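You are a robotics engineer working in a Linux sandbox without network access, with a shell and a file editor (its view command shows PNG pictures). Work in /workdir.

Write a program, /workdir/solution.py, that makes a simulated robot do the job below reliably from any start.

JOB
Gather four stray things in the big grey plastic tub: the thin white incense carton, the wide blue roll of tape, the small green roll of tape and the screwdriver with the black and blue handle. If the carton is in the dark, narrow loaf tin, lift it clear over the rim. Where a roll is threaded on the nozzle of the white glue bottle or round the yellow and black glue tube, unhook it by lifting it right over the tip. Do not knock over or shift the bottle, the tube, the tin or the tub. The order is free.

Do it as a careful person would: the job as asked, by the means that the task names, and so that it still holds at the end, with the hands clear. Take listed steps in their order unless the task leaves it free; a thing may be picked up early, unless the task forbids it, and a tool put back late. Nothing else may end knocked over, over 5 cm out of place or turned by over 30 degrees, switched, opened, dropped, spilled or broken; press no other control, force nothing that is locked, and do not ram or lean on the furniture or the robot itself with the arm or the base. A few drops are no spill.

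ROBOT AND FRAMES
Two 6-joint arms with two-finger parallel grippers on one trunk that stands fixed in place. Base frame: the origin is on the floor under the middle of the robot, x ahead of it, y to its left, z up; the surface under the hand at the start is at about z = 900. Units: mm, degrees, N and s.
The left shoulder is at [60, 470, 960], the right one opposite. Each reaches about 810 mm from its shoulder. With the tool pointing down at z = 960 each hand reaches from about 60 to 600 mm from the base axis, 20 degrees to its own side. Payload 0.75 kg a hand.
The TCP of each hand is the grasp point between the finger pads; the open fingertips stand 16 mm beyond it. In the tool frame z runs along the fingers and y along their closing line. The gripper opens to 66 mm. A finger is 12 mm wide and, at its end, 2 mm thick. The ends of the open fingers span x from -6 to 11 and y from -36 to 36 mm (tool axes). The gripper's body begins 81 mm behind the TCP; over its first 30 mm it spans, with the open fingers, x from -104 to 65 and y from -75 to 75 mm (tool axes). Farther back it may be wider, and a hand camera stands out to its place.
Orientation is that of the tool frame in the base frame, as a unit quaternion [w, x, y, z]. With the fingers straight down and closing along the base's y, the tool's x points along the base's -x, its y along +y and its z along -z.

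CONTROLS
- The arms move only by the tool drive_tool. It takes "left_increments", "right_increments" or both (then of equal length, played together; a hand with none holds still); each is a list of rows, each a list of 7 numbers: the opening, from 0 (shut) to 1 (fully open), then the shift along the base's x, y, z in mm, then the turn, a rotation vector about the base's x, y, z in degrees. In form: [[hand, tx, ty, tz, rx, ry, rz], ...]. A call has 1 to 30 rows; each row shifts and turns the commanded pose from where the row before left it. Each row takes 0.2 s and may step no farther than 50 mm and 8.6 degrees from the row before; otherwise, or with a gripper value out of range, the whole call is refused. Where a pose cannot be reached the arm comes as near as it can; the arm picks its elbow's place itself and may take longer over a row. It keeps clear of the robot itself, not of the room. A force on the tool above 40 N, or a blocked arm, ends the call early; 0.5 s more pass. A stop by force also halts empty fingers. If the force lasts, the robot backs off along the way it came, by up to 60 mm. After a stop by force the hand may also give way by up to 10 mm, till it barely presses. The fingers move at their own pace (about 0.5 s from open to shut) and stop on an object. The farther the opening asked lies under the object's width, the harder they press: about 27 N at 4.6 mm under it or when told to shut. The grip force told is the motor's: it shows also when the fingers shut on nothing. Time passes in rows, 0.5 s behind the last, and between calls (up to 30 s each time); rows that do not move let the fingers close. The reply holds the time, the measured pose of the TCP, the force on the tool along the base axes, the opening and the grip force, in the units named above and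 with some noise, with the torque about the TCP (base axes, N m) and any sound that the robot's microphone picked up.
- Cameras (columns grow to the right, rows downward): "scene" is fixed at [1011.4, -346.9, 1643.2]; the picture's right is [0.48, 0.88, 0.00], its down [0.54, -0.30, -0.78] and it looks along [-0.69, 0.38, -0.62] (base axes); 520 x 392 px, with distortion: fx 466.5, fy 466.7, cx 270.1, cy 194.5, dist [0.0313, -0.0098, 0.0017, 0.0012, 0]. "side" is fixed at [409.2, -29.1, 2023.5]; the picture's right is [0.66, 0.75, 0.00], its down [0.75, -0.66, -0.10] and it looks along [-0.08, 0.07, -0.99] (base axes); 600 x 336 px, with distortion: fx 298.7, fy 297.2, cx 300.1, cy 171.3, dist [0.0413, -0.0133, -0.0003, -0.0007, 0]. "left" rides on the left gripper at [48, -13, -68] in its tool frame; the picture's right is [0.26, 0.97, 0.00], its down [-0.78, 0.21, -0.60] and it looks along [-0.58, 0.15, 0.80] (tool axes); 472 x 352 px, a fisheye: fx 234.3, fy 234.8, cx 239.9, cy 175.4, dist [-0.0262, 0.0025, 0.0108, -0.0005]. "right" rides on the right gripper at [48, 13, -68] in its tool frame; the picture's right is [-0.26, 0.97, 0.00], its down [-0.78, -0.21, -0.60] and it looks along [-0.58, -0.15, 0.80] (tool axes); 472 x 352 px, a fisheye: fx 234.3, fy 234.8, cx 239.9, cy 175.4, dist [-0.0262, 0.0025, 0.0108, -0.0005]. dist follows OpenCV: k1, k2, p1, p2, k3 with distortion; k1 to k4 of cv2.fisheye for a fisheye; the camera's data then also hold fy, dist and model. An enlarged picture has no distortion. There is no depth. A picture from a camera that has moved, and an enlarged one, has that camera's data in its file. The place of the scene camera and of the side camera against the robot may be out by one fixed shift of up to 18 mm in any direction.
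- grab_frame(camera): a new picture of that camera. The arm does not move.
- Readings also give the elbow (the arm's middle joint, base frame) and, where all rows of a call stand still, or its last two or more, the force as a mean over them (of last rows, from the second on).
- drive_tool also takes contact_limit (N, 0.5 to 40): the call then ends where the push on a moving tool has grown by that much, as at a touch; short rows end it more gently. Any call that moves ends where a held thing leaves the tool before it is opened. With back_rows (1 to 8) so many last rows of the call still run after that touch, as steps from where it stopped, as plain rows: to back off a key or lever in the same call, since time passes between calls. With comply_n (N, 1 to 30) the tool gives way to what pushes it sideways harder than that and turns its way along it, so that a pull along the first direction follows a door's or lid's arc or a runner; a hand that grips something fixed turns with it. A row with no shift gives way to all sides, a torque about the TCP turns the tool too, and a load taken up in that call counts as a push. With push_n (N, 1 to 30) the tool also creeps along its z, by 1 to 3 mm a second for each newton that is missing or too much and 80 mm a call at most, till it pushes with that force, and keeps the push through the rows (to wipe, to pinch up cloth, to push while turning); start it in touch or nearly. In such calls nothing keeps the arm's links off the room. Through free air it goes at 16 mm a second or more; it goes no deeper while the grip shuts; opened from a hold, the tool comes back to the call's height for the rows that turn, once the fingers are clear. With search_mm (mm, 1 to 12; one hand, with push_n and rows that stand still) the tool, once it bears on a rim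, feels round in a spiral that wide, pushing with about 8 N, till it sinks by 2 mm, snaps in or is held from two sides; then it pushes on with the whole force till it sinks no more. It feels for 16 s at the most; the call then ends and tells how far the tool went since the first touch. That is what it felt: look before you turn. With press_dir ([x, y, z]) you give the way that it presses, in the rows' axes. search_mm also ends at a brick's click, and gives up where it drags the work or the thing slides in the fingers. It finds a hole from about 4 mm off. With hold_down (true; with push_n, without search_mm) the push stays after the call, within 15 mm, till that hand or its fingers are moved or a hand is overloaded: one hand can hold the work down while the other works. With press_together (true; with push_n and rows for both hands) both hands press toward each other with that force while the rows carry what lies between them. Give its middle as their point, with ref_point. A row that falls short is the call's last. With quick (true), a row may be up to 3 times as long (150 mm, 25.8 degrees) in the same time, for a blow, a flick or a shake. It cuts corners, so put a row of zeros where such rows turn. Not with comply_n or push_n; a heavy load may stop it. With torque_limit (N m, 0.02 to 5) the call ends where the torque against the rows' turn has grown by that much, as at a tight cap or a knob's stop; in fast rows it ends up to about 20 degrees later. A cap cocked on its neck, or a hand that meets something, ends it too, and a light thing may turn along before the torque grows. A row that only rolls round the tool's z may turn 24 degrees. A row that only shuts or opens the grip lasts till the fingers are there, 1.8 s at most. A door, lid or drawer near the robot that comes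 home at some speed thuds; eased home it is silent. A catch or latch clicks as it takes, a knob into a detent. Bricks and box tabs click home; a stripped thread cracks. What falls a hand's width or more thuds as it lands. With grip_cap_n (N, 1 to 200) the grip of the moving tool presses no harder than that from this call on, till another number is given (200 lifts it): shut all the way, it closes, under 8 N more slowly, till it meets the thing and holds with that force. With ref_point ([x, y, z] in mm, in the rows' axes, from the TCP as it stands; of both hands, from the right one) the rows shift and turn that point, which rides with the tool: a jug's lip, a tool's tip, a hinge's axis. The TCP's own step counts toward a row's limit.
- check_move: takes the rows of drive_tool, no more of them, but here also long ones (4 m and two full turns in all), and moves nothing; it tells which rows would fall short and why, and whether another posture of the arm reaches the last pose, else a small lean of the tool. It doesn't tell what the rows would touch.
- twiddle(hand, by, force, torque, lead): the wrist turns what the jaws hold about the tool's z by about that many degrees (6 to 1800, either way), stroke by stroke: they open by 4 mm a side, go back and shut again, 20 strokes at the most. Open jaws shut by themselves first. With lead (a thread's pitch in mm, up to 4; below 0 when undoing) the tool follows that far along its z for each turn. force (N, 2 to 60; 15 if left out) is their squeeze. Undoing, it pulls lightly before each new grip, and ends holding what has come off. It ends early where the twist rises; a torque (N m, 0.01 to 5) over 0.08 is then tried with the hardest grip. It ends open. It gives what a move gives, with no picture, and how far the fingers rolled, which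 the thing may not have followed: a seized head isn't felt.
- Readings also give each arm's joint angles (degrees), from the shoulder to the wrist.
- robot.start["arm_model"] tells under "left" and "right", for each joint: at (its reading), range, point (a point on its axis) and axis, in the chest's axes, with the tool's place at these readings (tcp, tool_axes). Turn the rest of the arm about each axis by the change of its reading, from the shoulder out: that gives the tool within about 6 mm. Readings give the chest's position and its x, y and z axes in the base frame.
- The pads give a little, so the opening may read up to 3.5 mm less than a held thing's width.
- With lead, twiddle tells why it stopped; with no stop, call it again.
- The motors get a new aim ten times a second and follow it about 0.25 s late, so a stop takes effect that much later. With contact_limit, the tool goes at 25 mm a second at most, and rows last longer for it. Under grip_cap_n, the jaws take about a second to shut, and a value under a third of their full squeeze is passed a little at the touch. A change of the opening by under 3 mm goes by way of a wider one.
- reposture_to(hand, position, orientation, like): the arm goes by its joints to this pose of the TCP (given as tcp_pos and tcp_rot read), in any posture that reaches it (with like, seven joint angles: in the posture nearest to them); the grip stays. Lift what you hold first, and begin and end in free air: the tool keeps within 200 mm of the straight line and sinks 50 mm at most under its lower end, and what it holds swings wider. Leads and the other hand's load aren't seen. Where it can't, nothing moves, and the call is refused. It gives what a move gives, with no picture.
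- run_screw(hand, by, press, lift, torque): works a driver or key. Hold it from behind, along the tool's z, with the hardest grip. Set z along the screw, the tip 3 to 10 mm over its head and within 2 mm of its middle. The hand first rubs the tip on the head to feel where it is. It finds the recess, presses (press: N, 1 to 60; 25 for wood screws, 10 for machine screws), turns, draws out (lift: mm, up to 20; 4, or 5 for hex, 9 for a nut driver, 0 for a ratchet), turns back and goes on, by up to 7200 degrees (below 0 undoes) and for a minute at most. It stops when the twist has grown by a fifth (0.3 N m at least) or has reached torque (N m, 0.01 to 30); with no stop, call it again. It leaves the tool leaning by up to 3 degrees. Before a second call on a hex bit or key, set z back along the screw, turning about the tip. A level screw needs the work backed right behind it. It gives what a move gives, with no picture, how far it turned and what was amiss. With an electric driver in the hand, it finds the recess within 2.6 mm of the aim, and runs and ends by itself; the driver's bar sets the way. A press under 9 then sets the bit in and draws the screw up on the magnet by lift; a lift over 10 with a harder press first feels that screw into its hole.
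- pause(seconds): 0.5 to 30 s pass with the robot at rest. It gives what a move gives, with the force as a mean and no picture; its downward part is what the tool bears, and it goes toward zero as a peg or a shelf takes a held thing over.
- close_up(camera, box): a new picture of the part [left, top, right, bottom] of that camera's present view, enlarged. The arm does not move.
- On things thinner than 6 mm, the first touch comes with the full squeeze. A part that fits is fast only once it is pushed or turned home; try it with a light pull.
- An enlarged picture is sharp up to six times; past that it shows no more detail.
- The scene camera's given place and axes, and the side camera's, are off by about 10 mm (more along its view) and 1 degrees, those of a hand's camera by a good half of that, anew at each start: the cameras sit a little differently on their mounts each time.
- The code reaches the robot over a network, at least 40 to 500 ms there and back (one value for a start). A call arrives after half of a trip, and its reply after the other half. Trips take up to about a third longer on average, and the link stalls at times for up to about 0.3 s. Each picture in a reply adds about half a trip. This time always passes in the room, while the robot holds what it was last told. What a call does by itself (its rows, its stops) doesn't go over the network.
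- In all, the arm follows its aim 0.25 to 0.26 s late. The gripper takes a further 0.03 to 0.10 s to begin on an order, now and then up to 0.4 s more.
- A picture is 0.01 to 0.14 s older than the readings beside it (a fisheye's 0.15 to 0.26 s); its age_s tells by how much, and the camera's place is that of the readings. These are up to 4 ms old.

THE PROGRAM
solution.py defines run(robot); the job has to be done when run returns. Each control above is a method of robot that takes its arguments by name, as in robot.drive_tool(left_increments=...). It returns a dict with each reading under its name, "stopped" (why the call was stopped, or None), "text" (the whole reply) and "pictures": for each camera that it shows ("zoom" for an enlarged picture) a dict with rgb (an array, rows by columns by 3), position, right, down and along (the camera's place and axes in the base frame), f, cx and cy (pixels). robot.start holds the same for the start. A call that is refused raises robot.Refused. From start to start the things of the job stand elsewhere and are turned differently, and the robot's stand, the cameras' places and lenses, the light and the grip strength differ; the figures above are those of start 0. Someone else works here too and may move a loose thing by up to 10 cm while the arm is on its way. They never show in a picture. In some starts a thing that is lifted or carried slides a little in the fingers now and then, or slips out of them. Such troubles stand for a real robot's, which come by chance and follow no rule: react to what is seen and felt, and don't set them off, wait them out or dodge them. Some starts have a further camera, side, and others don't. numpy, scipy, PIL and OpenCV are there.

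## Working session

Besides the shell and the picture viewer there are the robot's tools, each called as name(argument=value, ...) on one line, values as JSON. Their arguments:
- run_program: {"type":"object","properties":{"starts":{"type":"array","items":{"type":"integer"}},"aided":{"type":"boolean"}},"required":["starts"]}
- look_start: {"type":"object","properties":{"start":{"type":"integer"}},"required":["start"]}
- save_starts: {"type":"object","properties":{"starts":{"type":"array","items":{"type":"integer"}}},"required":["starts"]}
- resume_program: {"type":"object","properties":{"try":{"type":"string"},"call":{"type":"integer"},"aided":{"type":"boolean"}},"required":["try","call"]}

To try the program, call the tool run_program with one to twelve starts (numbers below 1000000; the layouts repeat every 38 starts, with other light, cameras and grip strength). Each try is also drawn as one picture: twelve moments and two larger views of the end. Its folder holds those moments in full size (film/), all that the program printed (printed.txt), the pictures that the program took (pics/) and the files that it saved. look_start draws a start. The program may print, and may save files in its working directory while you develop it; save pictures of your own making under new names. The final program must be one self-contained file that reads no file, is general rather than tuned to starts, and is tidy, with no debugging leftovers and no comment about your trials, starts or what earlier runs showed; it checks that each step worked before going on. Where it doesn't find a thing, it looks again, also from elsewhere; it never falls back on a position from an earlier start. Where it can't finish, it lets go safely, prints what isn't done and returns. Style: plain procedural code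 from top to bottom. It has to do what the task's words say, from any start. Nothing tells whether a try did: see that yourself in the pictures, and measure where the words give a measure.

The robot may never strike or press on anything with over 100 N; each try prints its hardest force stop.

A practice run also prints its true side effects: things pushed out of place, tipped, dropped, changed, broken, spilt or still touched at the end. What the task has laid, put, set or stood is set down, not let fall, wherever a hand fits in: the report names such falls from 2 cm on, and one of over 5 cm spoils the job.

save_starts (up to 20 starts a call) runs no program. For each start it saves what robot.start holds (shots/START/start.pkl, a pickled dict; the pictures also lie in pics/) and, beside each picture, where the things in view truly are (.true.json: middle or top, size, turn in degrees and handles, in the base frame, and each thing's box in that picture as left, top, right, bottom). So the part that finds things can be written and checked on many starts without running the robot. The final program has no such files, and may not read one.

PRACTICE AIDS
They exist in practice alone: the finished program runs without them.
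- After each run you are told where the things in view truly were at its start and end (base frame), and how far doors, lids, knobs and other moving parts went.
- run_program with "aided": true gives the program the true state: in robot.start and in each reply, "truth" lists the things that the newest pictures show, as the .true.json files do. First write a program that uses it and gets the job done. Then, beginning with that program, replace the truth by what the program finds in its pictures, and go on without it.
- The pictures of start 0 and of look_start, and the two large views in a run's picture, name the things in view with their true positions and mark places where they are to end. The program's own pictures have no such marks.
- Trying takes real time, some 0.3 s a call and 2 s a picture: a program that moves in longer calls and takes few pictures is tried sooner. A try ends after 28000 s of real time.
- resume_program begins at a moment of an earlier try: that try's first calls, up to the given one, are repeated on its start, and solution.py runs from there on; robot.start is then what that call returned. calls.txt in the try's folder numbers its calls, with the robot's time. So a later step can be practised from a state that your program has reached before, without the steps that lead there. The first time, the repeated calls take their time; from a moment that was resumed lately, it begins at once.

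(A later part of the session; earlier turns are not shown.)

View /workdir/view/ends_030.png

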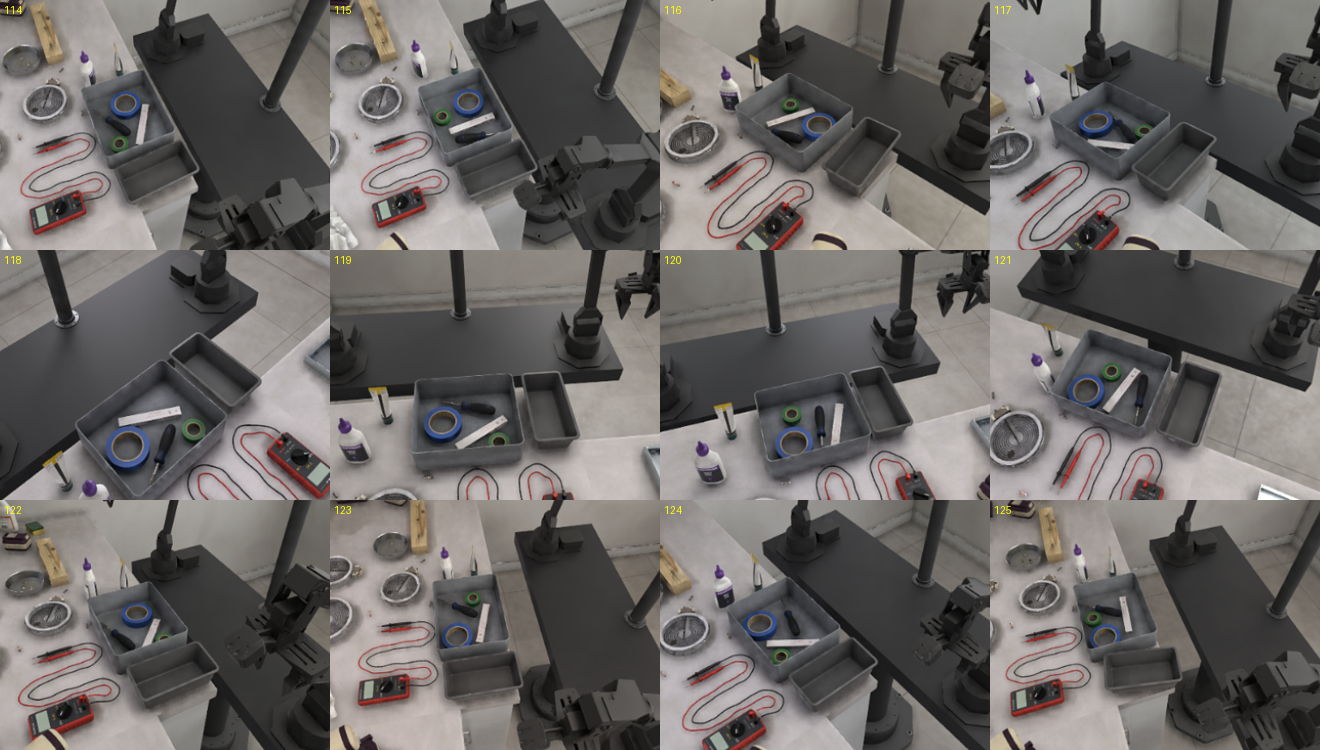

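View /workdir/view/s117.png

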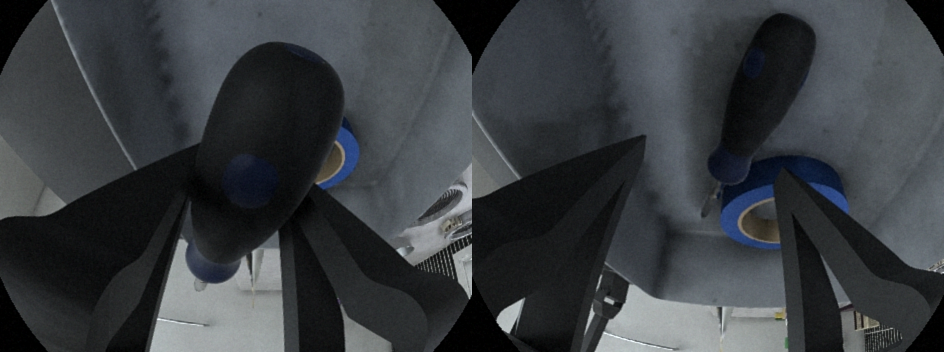

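run_program(starts=[126,127,128,129,130,131,132,133,134,135,136,137], aided=false)

```text
start 126: the program ran to its end; ended at 543 s after 266 calls; force stops 0; side effects: none; picture: runs/031_start126/film.png
truly, at the start (base frame, mm): incense box middle [449.0, 145.0, 911.0], turned -90.0 degrees; scrap tub middle [480.0, -100.0, 945.0], turned -90.0 degrees; insulating tape middle [567.0, -407.0, 1030.0], turned -102.0 degrees; masking tape middle [440.0, -357.0, 912.0], turned -90.0 degrees; bit screwdriver middle [672.0, 353.0, 914.0], turned 108.0 degrees; contact glue tube middle [430.0, -340.0, 975.0], turned -90.0 degrees; glue bottle middle [567.0, -407.0, 987.0], turned -103.0 degrees; loaf tin middle [465.0, 145.0, 935.0], turned 0.0 degrees; 13 amp fuse middle [627.0, -212.0, 903.0], turned -10.0 degrees
truly, at the end (base frame, mm): incense box middle [511.0, -78.0, 911.0], turned -126.0 degrees; scrap tub middle [480.0, -100.0, 945.0], turned -90.0 degrees; insulating tape middle [523.0, -14.0, 913.0], turned -60.0 degrees; masking tape middle [438.0, -182.0, 916.0], turned 66.0 degrees; bit screwdriver middle [485.0, -133.0, 919.0], turned -101.0 degrees; contact glue tube middle [430.0, -340.0, 975.0], turned -90.0 degrees; glue bottle middle [567.0, -407.0, 987.0], turned -103.0 degrees; loaf tin middle [465.0, 145.0, 935.0], turned 0.0 degrees; flat bit middle [647.0, -453.0, 903.0], turned -50.0 degrees
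truly, parts that move: direction switch slides from -4 (shut) to 4 (open) mm: -0 at the start, -0 to -0 on the way, -0 at the end; driver trigger slides from 0 (shut) to 8 (open) mm: -0 at the start, -0 to -0 on the way, -0 at the end; meter dial turns from 0 (shut) to 165 (open) degrees: 0 at the start, 0 to 0 on the way, 0 at the end; top tool drawer slides from 0 (shut) to 420 (open) mm: 0 at the start, 0 to 0 on the way, 0 at the end
blue roll: set down in the tub
screwdriver: set down in the tub
carton: set down in the tub
green roll: set down in the tub
All four things are in the tub.

start 127: the program ran to its end; ended at 639 s after 336 calls; force stops 0; side effects: none; picture: runs/031_start127/film.png
truly, at the start (base frame, mm): incense box middle [399.0, 145.0, 911.0], turned -90.0 degrees; scrap tub middle [430.0, -100.0, 945.0], turned -90.0 degrees; insulating tape middle [503.0, -415.0, 1030.0], turned -85.0 degrees; masking tape middle [390.0, -357.0, 912.0], turned -90.0 degrees; bit screwdriver middle [622.0, 353.0, 914.0], turned 108.0 degrees; contact glue tube middle [380.0, -340.0, 975.0], turned -90.0 degrees; glue bottle middle [503.0, -415.0, 987.0], turned -85.0 degrees; loaf tin middle [415.0, 145.0, 935.0], turned 0.0 degrees; 13 amp fuse middle [577.0, -212.0, 903.0], turned -10.0 degrees
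truly, at the end (base frame, mm): incense box middle [471.0, -66.0, 911.0], turned -138.0 degrees; scrap tub middle [430.0, -100.0, 945.0], turned -90.0 degrees; insulating tape middle [502.0, -14.0, 913.0], turned -54.0 degrees; masking tape middle [448.0, -172.0, 916.0], turned 132.0 degrees; bit screwdriver middle [376.0, -130.0, 919.0], turned -19.0 degrees; contact glue tube middle [380.0, -340.0, 975.0], turned -90.0 degrees; glue bottle middle [503.0, -415.0, 987.0], turned -86.0 degrees; loaf tin middle [415.0, 145.0, 935.0], turned 0.0 degrees; flat bit middle [597.0, -453.0, 903.0], turned -50.0 degrees
truly, parts that move: driver trigger slides from 0 (shut) to 8 (open) mm: -0 at the start, -0 to -0 on the way, -0 at the end; driver chuck turns from 0 (shut) to 360 (open) degrees: -0 at the start, -0 to -0 on the way, -0 at the end; direction switch slides from -4 (shut) to 4 (open) mm: -0 at the start, -0 to -0 on the way, -0 at the end; meter dial turns from 0 (shut) to 165 (open) degrees: 0 at the start, 0 to 0 on the way, 0 at the end; top tool drawer slides from 0 (shut) to 420 (open) mm: 0 at the start, 0 to 0 on the way, 0 at the end; second tool drawer slides from 0 (shut) to 420 (open) mm: 0 at the start, 0 to 0 on the way, 0 at the end
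blue roll: set down in the tub
screwdriver: it is not where it was
screwdriver: set down in the tub
carton: it is not where it was
carton: set down in the tub
green roll: set down in the tub
All four things are in the tub.

start 128: the program ran to its end; ended at 384 s after 216 calls; force stops 0; side effects: none; picture: runs/031_start128/film.png
truly, at the start (base frame, mm): incense box middle [399.0, 195.0, 911.0], turned -90.0 degrees; scrap tub middle [430.0, -50.0, 945.0], turned -90.0 degrees; insulating tape middle [509.0, -249.0, 1030.0], turned -174.0 degrees; masking tape middle [390.0, -307.0, 912.0], turned -90.0 degrees; bit screwdriver middle [622.0, 403.0, 914.0], turned 108.0 degrees; contact glue tube middle [380.0, -290.0, 975.0], turned -90.0 degrees; glue bottle middle [509.0, -249.0, 987.0], turned -174.0 degrees; loaf tin middle [415.0, 195.0, 935.0], turned 0.0 degrees; flat bit middle [597.0, -403.0, 903.0], turned -50.0 degrees; support batten middle [605.0, -630.0, 922.0], turned -90.0 degrees
truly, at the end (base frame, mm): incense box middle [440.0, -4.0, 911.0], turned -115.0 degrees; scrap tub middle [430.0, -50.0, 945.0], turned -90.0 degrees; insulating tape middle [459.0, 46.0, 913.0], turned -141.0 degrees; masking tape middle [475.0, -116.0, 916.0], turned 114.0 degrees; bit screwdriver middle [375.0, -91.0, 919.0], turned -18.0 degrees; contact glue tube middle [380.0, -290.0, 975.0], turned -90.0 degrees; glue bottle middle [509.0, -249.0, 987.0], turned -174.0 degrees; loaf tin middle [415.0, 195.0, 935.0], turned 0.0 degrees; flat bit middle [597.0, -403.0, 903.0], turned -50.0 degrees; support batten middle [605.0, -630.0, 922.0], turned -90.0 degrees
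truly, parts that move: driver trigger slides from 0 (shut) to 8 (open) mm: -0 at the start, -0 to -0 on the way, -0 at the end; driver chuck turns from 0 (shut) to 360 (open) degrees: -0 at the start, -0 to -0 on the way, -0 at the end; meter dial turns from 0 (shut) to 165 (open) degrees: 0 at the start, 0 to 0 on the way, 0 at the end; top tool drawer slides from 0 (shut) to 420 (open) mm: 0 at the start, 0 to 0 on the way, 0 at the end; battery release button turns from 0 (shut) to 14 (open) degrees: -0 at the start, -0 to -0 on the way, -0 at the end; direction switch slides from -4 (shut) to 4 (open) mm: -0 at the start, -0 to -0 on the way, -0 at the end
blue roll: set down in the tub
screwdriver: set down in the tub
carton: set down in the tub
green roll: set down in the tub
All four things are in the tub.

start 129: the program ran to its end; ended at 431 s after 271 calls; force stops 0; side effects: none; picture: runs/031_start129/film.png
truly, at the start (base frame, mm): incense box middle [399.0, 195.0, 911.0], turned -90.0 degrees; scrap tub middle [430.0, -50.0, 945.0], turned -90.0 degrees; insulating tape middle [508.0, -329.0, 1030.0], turned -1.0 degrees; masking tape middle [390.0, -307.0, 912.0], turned -90.0 degrees; bit screwdriver middle [622.0, 403.0, 914.0], turned 108.0 degrees; contact glue tube middle [380.0, -290.0, 975.0], turned -90.0 degrees; glue bottle middle [508.0, -329.0, 987.0], turned -1.0 degrees; loaf tin middle [415.0, 195.0, 935.0], turned 0.0 degrees
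truly, at the end (base frame, mm): incense box middle [410.0, 6.0, 911.0], turned -42.0 degrees; scrap tub middle [430.0, -50.0, 945.0], turned -90.0 degrees; insulating tape middle [377.0, 46.0, 913.0], turned 98.0 degrees; masking tape middle [422.0, -114.0, 916.0], turned 112.0 degrees; bit screwdriver middle [494.0, -68.0, 919.0], turned 16.0 degrees; contact glue tube middle [380.0, -290.0, 975.0], turned -90.0 degrees; glue bottle middle [508.0, -329.0, 987.0], turned -1.0 degrees; loaf tin middle [415.0, 195.0, 935.0], turned 0.0 degrees; support batten middle [605.0, -630.0, 922.0], turned -90.0 degrees
truly, parts that move: direction switch slides from -4 (shut) to 4 (open) mm: -0 at the start, -0 to -0 on the way, -0 at the end; driver trigger slides from 0 (shut) to 8 (open) mm: -0 at the start, -0 to -0 on the way, -0 at the end; driver chuck turns from 0 (shut) to 360 (open) degrees: -0 at the start, -0 to -0 on the way, -0 at the end; meter dial turns from 0 (shut) to 165 (open) degrees: 0 at the start, 0 to 0 on the way, 0 at the end; top tool drawer slides from 0 (shut) to 420 (open) mm: 0 at the start, 0 to 0 on the way, 0 at the end; second tool drawer slides from 0 (shut) to 420 (open) mm: 0 at the start, 0 to 0 on the way, 0 at the end
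blue roll: set down in the tub
screwdriver: set down in the tub
carton: it is not where it was
carton: set down in the tub
green roll: set down in the tub
All four things are in the tub.

start 130: the program ran to its end; ended at 359 s after 213 calls; force stops 0; side effects: none; picture: runs/031_start130/film.png
truly, at the start (base frame, mm): incense box middle [349.0, 145.0, 911.0], turned -90.0 degrees; scrap tub middle [355.0, -100.0, 945.0], turned -88.0 degrees; insulating tape middle [437.0, -386.0, 1030.0], turned 95.0 degrees; masking tape middle [340.0, -357.0, 912.0], turned -90.0 degrees; bit screwdriver middle [572.0, 353.0, 914.0], turned 108.0 degrees; contact glue tube middle [330.0, -340.0, 975.0], turned -90.0 degrees; glue bottle middle [437.0, -386.0, 987.0], turned 95.0 degrees; loaf tin middle [365.0, 145.0, 935.0], turned 0.0 degrees; 13 amp fuse middle [527.0, -212.0, 903.0], turned -10.0 degrees; small heating element middle [655.0, 515.0, 934.0], turned 80.0 degrees
truly, at the end (base frame, mm): incense box middle [401.0, -65.0, 911.0], turned -148.0 degrees; scrap tub middle [355.0, -100.0, 945.0], turned -88.0 degrees; insulating tape middle [281.0, -13.0, 913.0], turned -136.0 degrees; masking tape middle [366.0, -164.0, 916.0], turned 142.0 degrees; bit screwdriver middle [298.0, -106.0, 919.0], turned -29.0 degrees; contact glue tube middle [330.0, -340.0, 975.0], turned -90.0 degrees; glue bottle middle [437.0, -386.0, 987.0], turned 94.0 degrees; loaf tin middle [365.0, 145.0, 935.0], turned 0.0 degrees; flat bit middle [547.0, -453.0, 903.0], turned -50.0 degrees; cross bit middle [257.0, -183.0, 916.0], turned -29.0 degrees; support batten middle [555.0, -680.0, 922.0], turned -90.0 degrees; small heating element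 middle [655.0, 515.0, 934.0], turned 80.0 degrees; 13 amp fuse middle [527.0, -212.0, 903.0], turned -10.0 degrees
truly, parts that move: driver trigger slides from 0 (shut) to 8 (open) mm: -0 at the start, -0 to -0 on the way, -0 at the end; driver chuck turns from 0 (shut) to 360 (open) degrees: -0 at the start, -0 to -0 on the way, -0 at the end; direction switch slides from -4 (shut) to 4 (open) mm: -0 at the start, -0 to -0 on the way, -0 at the end; meter dial turns from 0 (shut) to 165 (open) degrees: 0 at the start, 0 to 0 on the way, 0 at the end
blue roll: set down in the tub
screwdriver: set down in the tub
carton: set down in the tub
green roll: set down in the tub
All four things are in the tub.

start 131: the program ran to its end; ended at 363 s after 216 calls; force stops 0; side effects: none; picture: runs/031_start131/film.png
truly, at the start (base frame, mm): incense box middle [349.0, 195.0, 911.0], turned -90.0 degrees; scrap tub middle [353.0, -80.0, 945.0], turned 86.0 degrees; insulating tape middle [458.0, -298.0, 1030.0], turned 143.0 degrees; masking tape middle [340.0, -307.0, 912.0], turned -90.0 degrees; bit screwdriver middle [572.0, 403.0, 914.0], turned 108.0 degrees; contact glue tube middle [330.0, -290.0, 975.0], turned -90.0 degrees; glue bottle middle [458.0, -298.0, 987.0], turned 143.0 degrees; loaf tin middle [365.0, 195.0, 935.0], turned 0.0 degrees; 13 amp fuse middle [527.0, -162.0, 903.0], turned -10.0 degrees; small heating element middle [655.0, 565.0, 934.0], turned 80.0 degrees
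truly, at the end (base frame, mm): incense box middle [332.0, -13.0, 911.0], turned -59.0 degrees; scrap tub middle [353.0, -80.0, 945.0], turned 86.0 degrees; insulating tape middle [428.0, -33.0, 913.0], turned 137.0 degrees; masking tape middle [305.0, -146.0, 916.0], turned 39.0 degrees; bit screwdriver middle [405.0, -118.0, 919.0], turned 23.0 degrees; contact glue tube middle [330.0, -290.0, 975.0], turned -90.0 degrees; glue bottle middle [458.0, -298.0, 987.0], turned 143.0 degrees; loaf tin middle [365.0, 195.0, 935.0], turned 0.0 degrees; flat bit middle [547.0, -403.0, 903.0], turned -50.0 degrees; support batten middle [555.0, -630.0, 922.0], turned -90.0 degrees; small heating element middle [655.0, 565.0, 934.0], turned 80.0 degrees; impact driver middle [740.0, 384.0, 1039.0], turned -67.0 degrees
truly, parts that move: direction switch slides from -4 (shut) to 4 (open) mm: -0 at the start, -0 to -0 on the way, -0 at the end; driver trigger slides from 0 (shut) to 8 (open) mm: -0 at the start, -0 to -0 on the way, -0 at the end; driver chuck turns from 0 (shut) to 360 (open) degrees: -0 at the start, -0 to -0 on the way, -0 at the end; meter dial turns from 0 (shut) to 165 (open) degrees: 0 at the start, 0 to 0 on the way, 0 at the end; battery release button turns from 0 (shut) to 14 (open) degrees: -0 at the start, -0 to -0 on the way, -0 at the end; top tool drawer slides from 0 (shut) to 420 (open) mm: 0 at the start, 0 to 0 on the way, 0 at the end
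blue roll: set down in the tub
screwdriver: set down in the tub
carton: set down in the tub
green roll: set down in the tub
All four things are in the tub.

start 132: the program ran to its end; ended at 477 s after 270 calls; force stops 0; side effects: none; picture: runs/031_start132/film.png
truly, at the start (base frame, mm): incense box middle [432.0, 249.0, 911.0], turned -87.0 degrees; scrap tub middle [480.0, 0.0, 945.0], turned -90.0 degrees; insulating tape middle [568.0, -237.0, 1030.0], turned -74.0 degrees; masking tape middle [440.0, -257.0, 912.0], turned -90.0 degrees; bit screwdriver middle [672.0, 453.0, 914.0], turned 108.0 degrees; contact glue tube middle [430.0, -240.0, 975.0], turned -90.0 degrees; glue bottle middle [568.0, -237.0, 987.0], turned -75.0 degrees; loaf tin middle [448.0, 250.0, 935.0], turned 3.0 degrees; support batten middle [655.0, -580.0, 922.0], turned -90.0 degrees
truly, at the end (base frame, mm): incense box middle [481.0, 32.0, 911.0], turned -90.0 degrees; scrap tub middle [480.0, 0.0, 945.0], turned -90.0 degrees; insulating tape middle [428.0, -29.0, 913.0], turned 29.0 degrees; masking tape middle [535.0, -60.0, 916.0], turned -81.0 degrees; bit screwdriver middle [463.0, 88.0, 919.0], turned 102.0 degrees; contact glue tube middle [430.0, -240.0, 975.0], turned -90.0 degrees; glue bottle middle [568.0, -237.0, 987.0], turned -75.0 degrees; loaf tin middle [448.0, 250.0, 935.0], turned 3.0 degrees
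truly, parts that move: direction switch slides from -4 (shut) to 4 (open) mm: -0 at the start, -0 to -0 on the way, -0 at the end; driver trigger slides from 0 (shut) to 8 (open) mm: -0 at the start, -0 to -0 on the way, -0 at the end; meter dial turns from 0 (shut) to 165 (open) degrees: 0 at the start, 0 to 0 on the way, 0 at the end; driver chuck turns from 0 (shut) to 360 (open) degrees: -0 at the start, -0 to -0 on the way, -0 at the end; top tool drawer slides from 0 (shut) to 420 (open) mm: 0 at the start, 0 to 0 on the way, 0 at the end; second tool drawer slides from 0 (shut) to 420 (open) mm: 0 at the start, 0 to 0 on the way, 0 at the end
blue roll: it is not where it was
blue roll: set down in the tub
screwdriver: set down in the tub
carton: set down in the tub
green roll: set down in the tub
All four things are in the tub.

start 133: the program ran to its end; ended at 391 s after 217 calls; force stops 0; side effects: none; picture: runs/031_start133/film.png
truly, at the start (base frame, mm): incense box middle [399.0, 195.0, 911.0], turned -90.0 degrees; scrap tub middle [430.0, -50.0, 945.0], turned -90.0 degrees; insulating tape middle [509.0, -248.0, 1030.0], turned 161.0 degrees; masking tape middle [390.0, -307.0, 912.0], turned -90.0 degrees; bit screwdriver middle [622.0, 403.0, 914.0], turned 108.0 degrees; contact glue tube middle [380.0, -290.0, 975.0], turned -90.0 degrees; glue bottle middle [509.0, -248.0, 987.0], turned 161.0 degrees; loaf tin middle [415.0, 195.0, 935.0], turned 0.0 degrees; support batten middle [605.0, -630.0, 922.0], turned -90.0 degrees
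truly, at the end (base frame, mm): incense box middle [421.0, -17.0, 911.0], turned -150.0 degrees; scrap tub middle [430.0, -50.0, 945.0], turned -90.0 degrees; insulating tape middle [461.0, 48.0, 913.0], turned -163.0 degrees; masking tape middle [387.0, -113.0, 916.0], turned -50.0 degrees; bit screwdriver middle [494.0, -77.0, 918.0], turned 16.0 degrees; contact glue tube middle [380.0, -290.0, 975.0], turned -90.0 degrees; glue bottle middle [509.0, -248.0, 987.0], turned 161.0 degrees; loaf tin middle [415.0, 195.0, 935.0], turned 0.0 degrees; support batten middle [605.0, -630.0, 922.0], turned -90.0 degrees
truly, parts that move: direction switch slides from -4 (shut) to 4 (open) mm: -0 at the start, -0 to -0 on the way, -0 at the end; driver trigger slides from 0 (shut) to 8 (open) mm: -0 at the start, -0 to -0 on the way, -0 at the end; driver chuck turns from 0 (shut) to 360 (open) degrees: -0 at the start, -0 to -0 on the way, -0 at the end; meter dial turns from 0 (shut) to 165 (open) degrees: 0 at the start, 0 to 0 on the way, 0 at the end; top tool drawer slides from 0 (shut) to 420 (open) mm: 0 at the start, 0 to 0 on the way, 0 at the end; second tool drawer slides from 0 (shut) to 420 (open) mm: 0 at the start, 0 to 0 on the way, 0 at the end; battery release button turns from 0 (shut) to 14 (open) degrees: -0 at the start, -0 to -0 on the way, -0 at the end
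blue roll: set down in the tub
screwdriver: set down in the tub
carton: set down in the tub
green roll: set down in the tub
All four things are in the tub.

start 134: the program ran to its end; ended at 683 s after 416 calls; force stops 0; side effects: none; picture: runs/031_start134/film.png
truly, at the start (base frame, mm): incense box middle [399.0, 195.0, 911.0], turned -90.0 degrees; scrap tub middle [430.0, -50.0, 945.0], turned -90.0 degrees; insulating tape middle [494.0, -323.0, 1030.0], turned 6.0 degrees; masking tape middle [390.0, -307.0, 912.0], turned -90.0 degrees; bit screwdriver middle [622.0, 403.0, 914.0], turned 108.0 degrees; contact glue tube middle [380.0, -290.0, 975.0], turned -90.0 degrees; glue bottle middle [494.0, -323.0, 987.0], turned 6.0 degrees; loaf tin middle [415.0, 195.0, 935.0], turned 0.0 degrees; 13 amp fuse middle [577.0, -162.0, 903.0], turned -10.0 degrees
truly, at the end (base frame, mm): incense box middle [441.0, -8.0, 911.0], turned -114.0 degrees; scrap tub middle [430.0, -50.0, 945.0], turned -90.0 degrees; insulating tape middle [485.0, 40.0, 913.0], turned 34.0 degrees; masking tape middle [476.0, -118.0, 916.0], turned 177.0 degrees; bit screwdriver middle [374.0, -96.0, 919.0], turned -19.0 degrees; contact glue tube middle [380.0, -290.0, 975.0], turned -90.0 degrees; glue bottle middle [489.0, -320.0, 987.0], turned 6.0 degrees; loaf tin middle [415.0, 195.0, 935.0], turned 0.0 degrees; support batten middle [605.0, -630.0, 922.0], turned -90.0 degrees
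truly, parts that move: driver trigger slides from 0 (shut) to 8 (open) mm: -0 at the start, -0 to -0 on the way, -0 at the end; direction switch slides from -4 (shut) to 4 (open) mm: -0 at the start, -0 to -0 on the way, -0 at the end; driver chuck turns from 0 (shut) to 360 (open) degrees: -0 at the start, -0 to -0 on the way, -0 at the end; meter dial turns from 0 (shut) to 165 (open) degrees: 0 at the start, 0 to 0 on the way, 0 at the end; top tool drawer slides from 0 (shut) to 420 (open) mm: 0 at the start, 0 to 0 on the way, 0 at the end; second tool drawer slides from 0 (shut) to 420 (open) mm: 0 at the start, 0 to 0 on the way, 0 at the end
blue roll: set down in the tub
screwdriver: set down in the tub
carton: set down in the tub
green roll: it slipped out of the fingers
green roll: it slipped out of the fingers
green roll: it slipped out of the fingers
green roll: set down in the tub
All four things are in the tub.

start 135: the program ran to its end; ended at 396 s after 213 calls; force stops 0; side effects: none; picture: runs/031_start135/film.png
truly, at the start (base frame, mm): incense box middle [349.0, 145.0, 911.0], turned -90.0 degrees; scrap tub middle [380.0, -100.0, 945.0], turned -90.0 degrees; insulating tape middle [437.0, -344.0, 1030.0], turned 92.0 degrees; masking tape middle [340.0, -357.0, 912.0], turned -90.0 degrees; bit screwdriver middle [572.0, 353.0, 914.0], turned 108.0 degrees; contact glue tube middle [330.0, -340.0, 975.0], turned -90.0 degrees; glue bottle middle [437.0, -344.0, 987.0], turned 92.0 degrees; loaf tin middle [365.0, 145.0, 935.0], turned 0.0 degrees; small heating element middle [655.0, 515.0, 934.0], turned 80.0 degrees
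truly, at the end (base frame, mm): incense box middle [326.0, -81.0, 911.0], turned 149.0 degrees; scrap tub middle [380.0, -100.0, 945.0], turned -90.0 degrees; insulating tape middle [453.0, -28.0, 913.0], turned 104.0 degrees; masking tape middle [364.0, -171.0, 916.0], turned 23.0 degrees; bit screwdriver middle [434.0, -116.0, 919.0], turned 30.0 degrees; contact glue tube middle [330.0, -340.0, 975.0], turned -90.0 degrees; glue bottle middle [437.0, -344.0, 987.0], turned 92.0 degrees; loaf tin middle [365.0, 145.0, 935.0], turned 0.0 degrees; support batten middle [555.0, -680.0, 922.0], turned -90.0 degrees; small heating element middle [655.0, 515.0, 934.0], turned 80.0 degrees
truly, parts that move: direction switch slides from -4 (shut) to 4 (open) mm: -0 at the start, -0 to -0 on the way, -0 at the end; driver trigger slides from 0 (shut) to 8 (open) mm: -0 at the start, -0 to -0 on the way, -0 at the end; driver chuck turns from 0 (shut) to 360 (open) degrees: -0 at the start, -0 to -0 on the way, -0 at the end; meter dial turns from 0 (shut) to 165 (open) degrees: 0 at the start, 0 to 0 on the way, 0 at the end; top tool drawer slides from 0 (shut) to 420 (open) mm: 0 at the start, 0 to 0 on the way, 0 at the end; second tool drawer slides from 0 (shut) to 420 (open) mm: 0 at the start, 0 to 0 on the way, 0 at the end; battery release button turns from 0 (shut) to 14 (open) degrees: -0 at the start, -0 to -0 on the way, -0 at the end
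blue roll: set down in the tub
screwdriver: set down in the tub
carton: set down in the tub
green roll: set down in the tub
All four things are in the tub.

start 136: the program ran to its end; ended at 369 s after 213 calls; force stops 0; side effects: none; picture: runs/031_start136/film.png
truly, at the start (base frame, mm): incense box middle [349.0, 145.0, 911.0], turned -90.0 degrees; scrap tub middle [380.0, -100.0, 945.0], turned -90.0 degrees; insulating tape middle [452.0, -424.0, 1030.0], turned -141.0 degrees; masking tape middle [340.0, -357.0, 912.0], turned -90.0 degrees; bit screwdriver middle [572.0, 353.0, 914.0], turned 108.0 degrees; contact glue tube middle [330.0, -340.0, 975.0], turned -90.0 degrees; glue bottle middle [452.0, -424.0, 987.0], turned -141.0 degrees; loaf tin middle [365.0, 145.0, 935.0], turned 0.0 degrees; small heating element middle [655.0, 515.0, 934.0], turned 80.0 degrees
truly, at the end (base frame, mm): incense box middle [325.0, -79.0, 911.0], turned 150.0 degrees; scrap tub middle [380.0, -100.0, 945.0], turned -90.0 degrees; insulating tape middle [455.0, -40.0, 913.0], turned -110.0 degrees; masking tape middle [362.0, -173.0, 916.0], turned 47.0 degrees; bit screwdriver middle [425.0, -117.0, 919.0], turned 29.0 degrees; contact glue tube middle [330.0, -340.0, 975.0], turned -90.0 degrees; glue bottle middle [452.0, -424.0, 987.0], turned -141.0 degrees; loaf tin middle [365.0, 145.0, 935.0], turned 0.0 degrees; support batten middle [555.0, -680.0, 922.0], turned -90.0 degrees; small heating element middle [655.0, 515.0, 934.0], turned 80.0 degrees
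truly, parts that move: direction switch slides from -4 (shut) to 4 (open) mm: -0 at the start, -0 to -0 on the way, -0 at the end; driver trigger slides from 0 (shut) to 8 (open) mm: -0 at the start, -0 to -0 on the way, -0 at the end; driver chuck turns from 0 (shut) to 360 (open) degrees: -0 at the start, -0 to -0 on the way, -0 at the end; meter dial turns from 0 (shut) to 165 (open) degrees: 0 at the start, 0 to 0 on the way, 0 at the end; top tool drawer slides from 0 (shut) to 420 (open) mm: 0 at the start, 0 to 0 on the way, 0 at the end
blue roll: set down in the tub
screwdriver: set down in the tub
carton: set down in the tub
green roll: set down in the tub
All four things are in the tub.

start 137: the program ran to its end; ended at 497 s after 271 calls; force stops 0; side effects: none; picture: runs/031_start137/film.png
truly, at the start (base frame, mm): incense box middle [349.0, 145.0, 911.0], turned -90.0 degrees; scrap tub middle [380.0, -100.0, 945.0], turned -90.0 degrees; insulating tape middle [461.0, -416.0, 1030.0], turned 91.0 degrees; masking tape middle [340.0, -357.0, 912.0], turned -90.0 degrees; bit screwdriver middle [572.0, 353.0, 914.0], turned 108.0 degrees; contact glue tube middle [330.0, -340.0, 975.0], turned -90.0 degrees; glue bottle middle [461.0, -416.0, 987.0], turned 91.0 degrees; loaf tin middle [365.0, 145.0, 935.0], turned 0.0 degrees; 13 amp fuse middle [527.0, -212.0, 903.0], turned -10.0 degrees; small heating element middle [655.0, 515.0, 934.0], turned 80.0 degrees
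truly, at the end (base frame, mm): incense box middle [334.0, -66.0, 911.0], turned 150.0 degrees; scrap tub middle [380.0, -100.0, 945.0], turned -90.0 degrees; insulating tape middle [452.0, -5.0, 913.0], turned 126.0 degrees; masking tape middle [380.0, -165.0, 916.0], turned 177.0 degrees; bit screwdriver middle [441.0, -105.0, 919.0], turned 28.0 degrees; contact glue tube middle [330.0, -340.0, 975.0], turned -90.0 degrees; glue bottle middle [461.0, -416.0, 987.0], turned 91.0 degrees; loaf tin middle [365.0, 145.0, 935.0], turned 0.0 degrees; flat bit middle [547.0, -453.0, 903.0], turned -50.0 degrees; support batten middle [555.0, -680.0, 922.0], turned -90.0 degrees; small heating element middle [655.0, 515.0, 934.0], turned 80.0 degrees; cross bit middle [483.0, -181.0, 916.0], turned 28.0 degrees; 13 amp fuse middle [527.0, -212.0, 903.0], turned -10.0 degrees
truly, parts that move: direction switch slides from -4 (shut) to 4 (open) mm: -0 at the start, -0 to -0 on the way, -0 at the end; driver trigger slides from 0 (shut) to 8 (open) mm: -0 at the start, -0 to -0 on the way, -0 at the end; driver chuck turns from 0 (shut) to 360 (open) degrees: -0 at the start, -0 to -0 on the way, -0 at the end; meter dial turns from 0 (shut) to 165 (open) degrees: 0 at the start, 0 to 0 on the way, 0 at the end; top tool drawer slides from 0 (shut) to 420 (open) mm: 0 at the start, 0 to 0 on the way, 0 at the end
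blue roll: it is not where it was
blue roll: set down in the tub
screwdriver: set down in the tub
carton: set down in the tub
green roll: set down in the tub
All four things are in the tub.
```

```bash
cd /workdir; md5sum solution.py /tmp/final_030.py; ls runs | tail -30; ls runs/031_start134; cat runs/031_start134/printed.txt; wc -l runs/031_start134/calls.txt
```

```text
d9c5c73cadd1ac9c7387440971bd8a6c  solution.py
d9c5c73cadd1ac9c7387440971bd8a6c  /tmp/final_030.py
029_start108
029_start109
029_start110
029_start111
029_start112
029_start113
030_start114
030_start115
030_start116
030_start117
030_start118
030_start119
030_start120
030_start121
030_start122
030_start123
030_start124
030_start125
031_start126
031_start127
031_start128
031_start129
031_start130
031_start131
031_start132
031_start133
031_start134
031_start135
031_start136
031_start137
calls.txt
film
film.png
pics
printed.txt
solution.py
blue roll: set down in the tub
screwdriver: set down in the tub
carton: set down in the tub
green roll: it slipped out of the fingers
green roll: it slipped out of the fingers
green roll: it slipped out of the fingers
green roll: set down in the tub
All four things are in the tub.
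416 runs/031_start134/calls.txt
```

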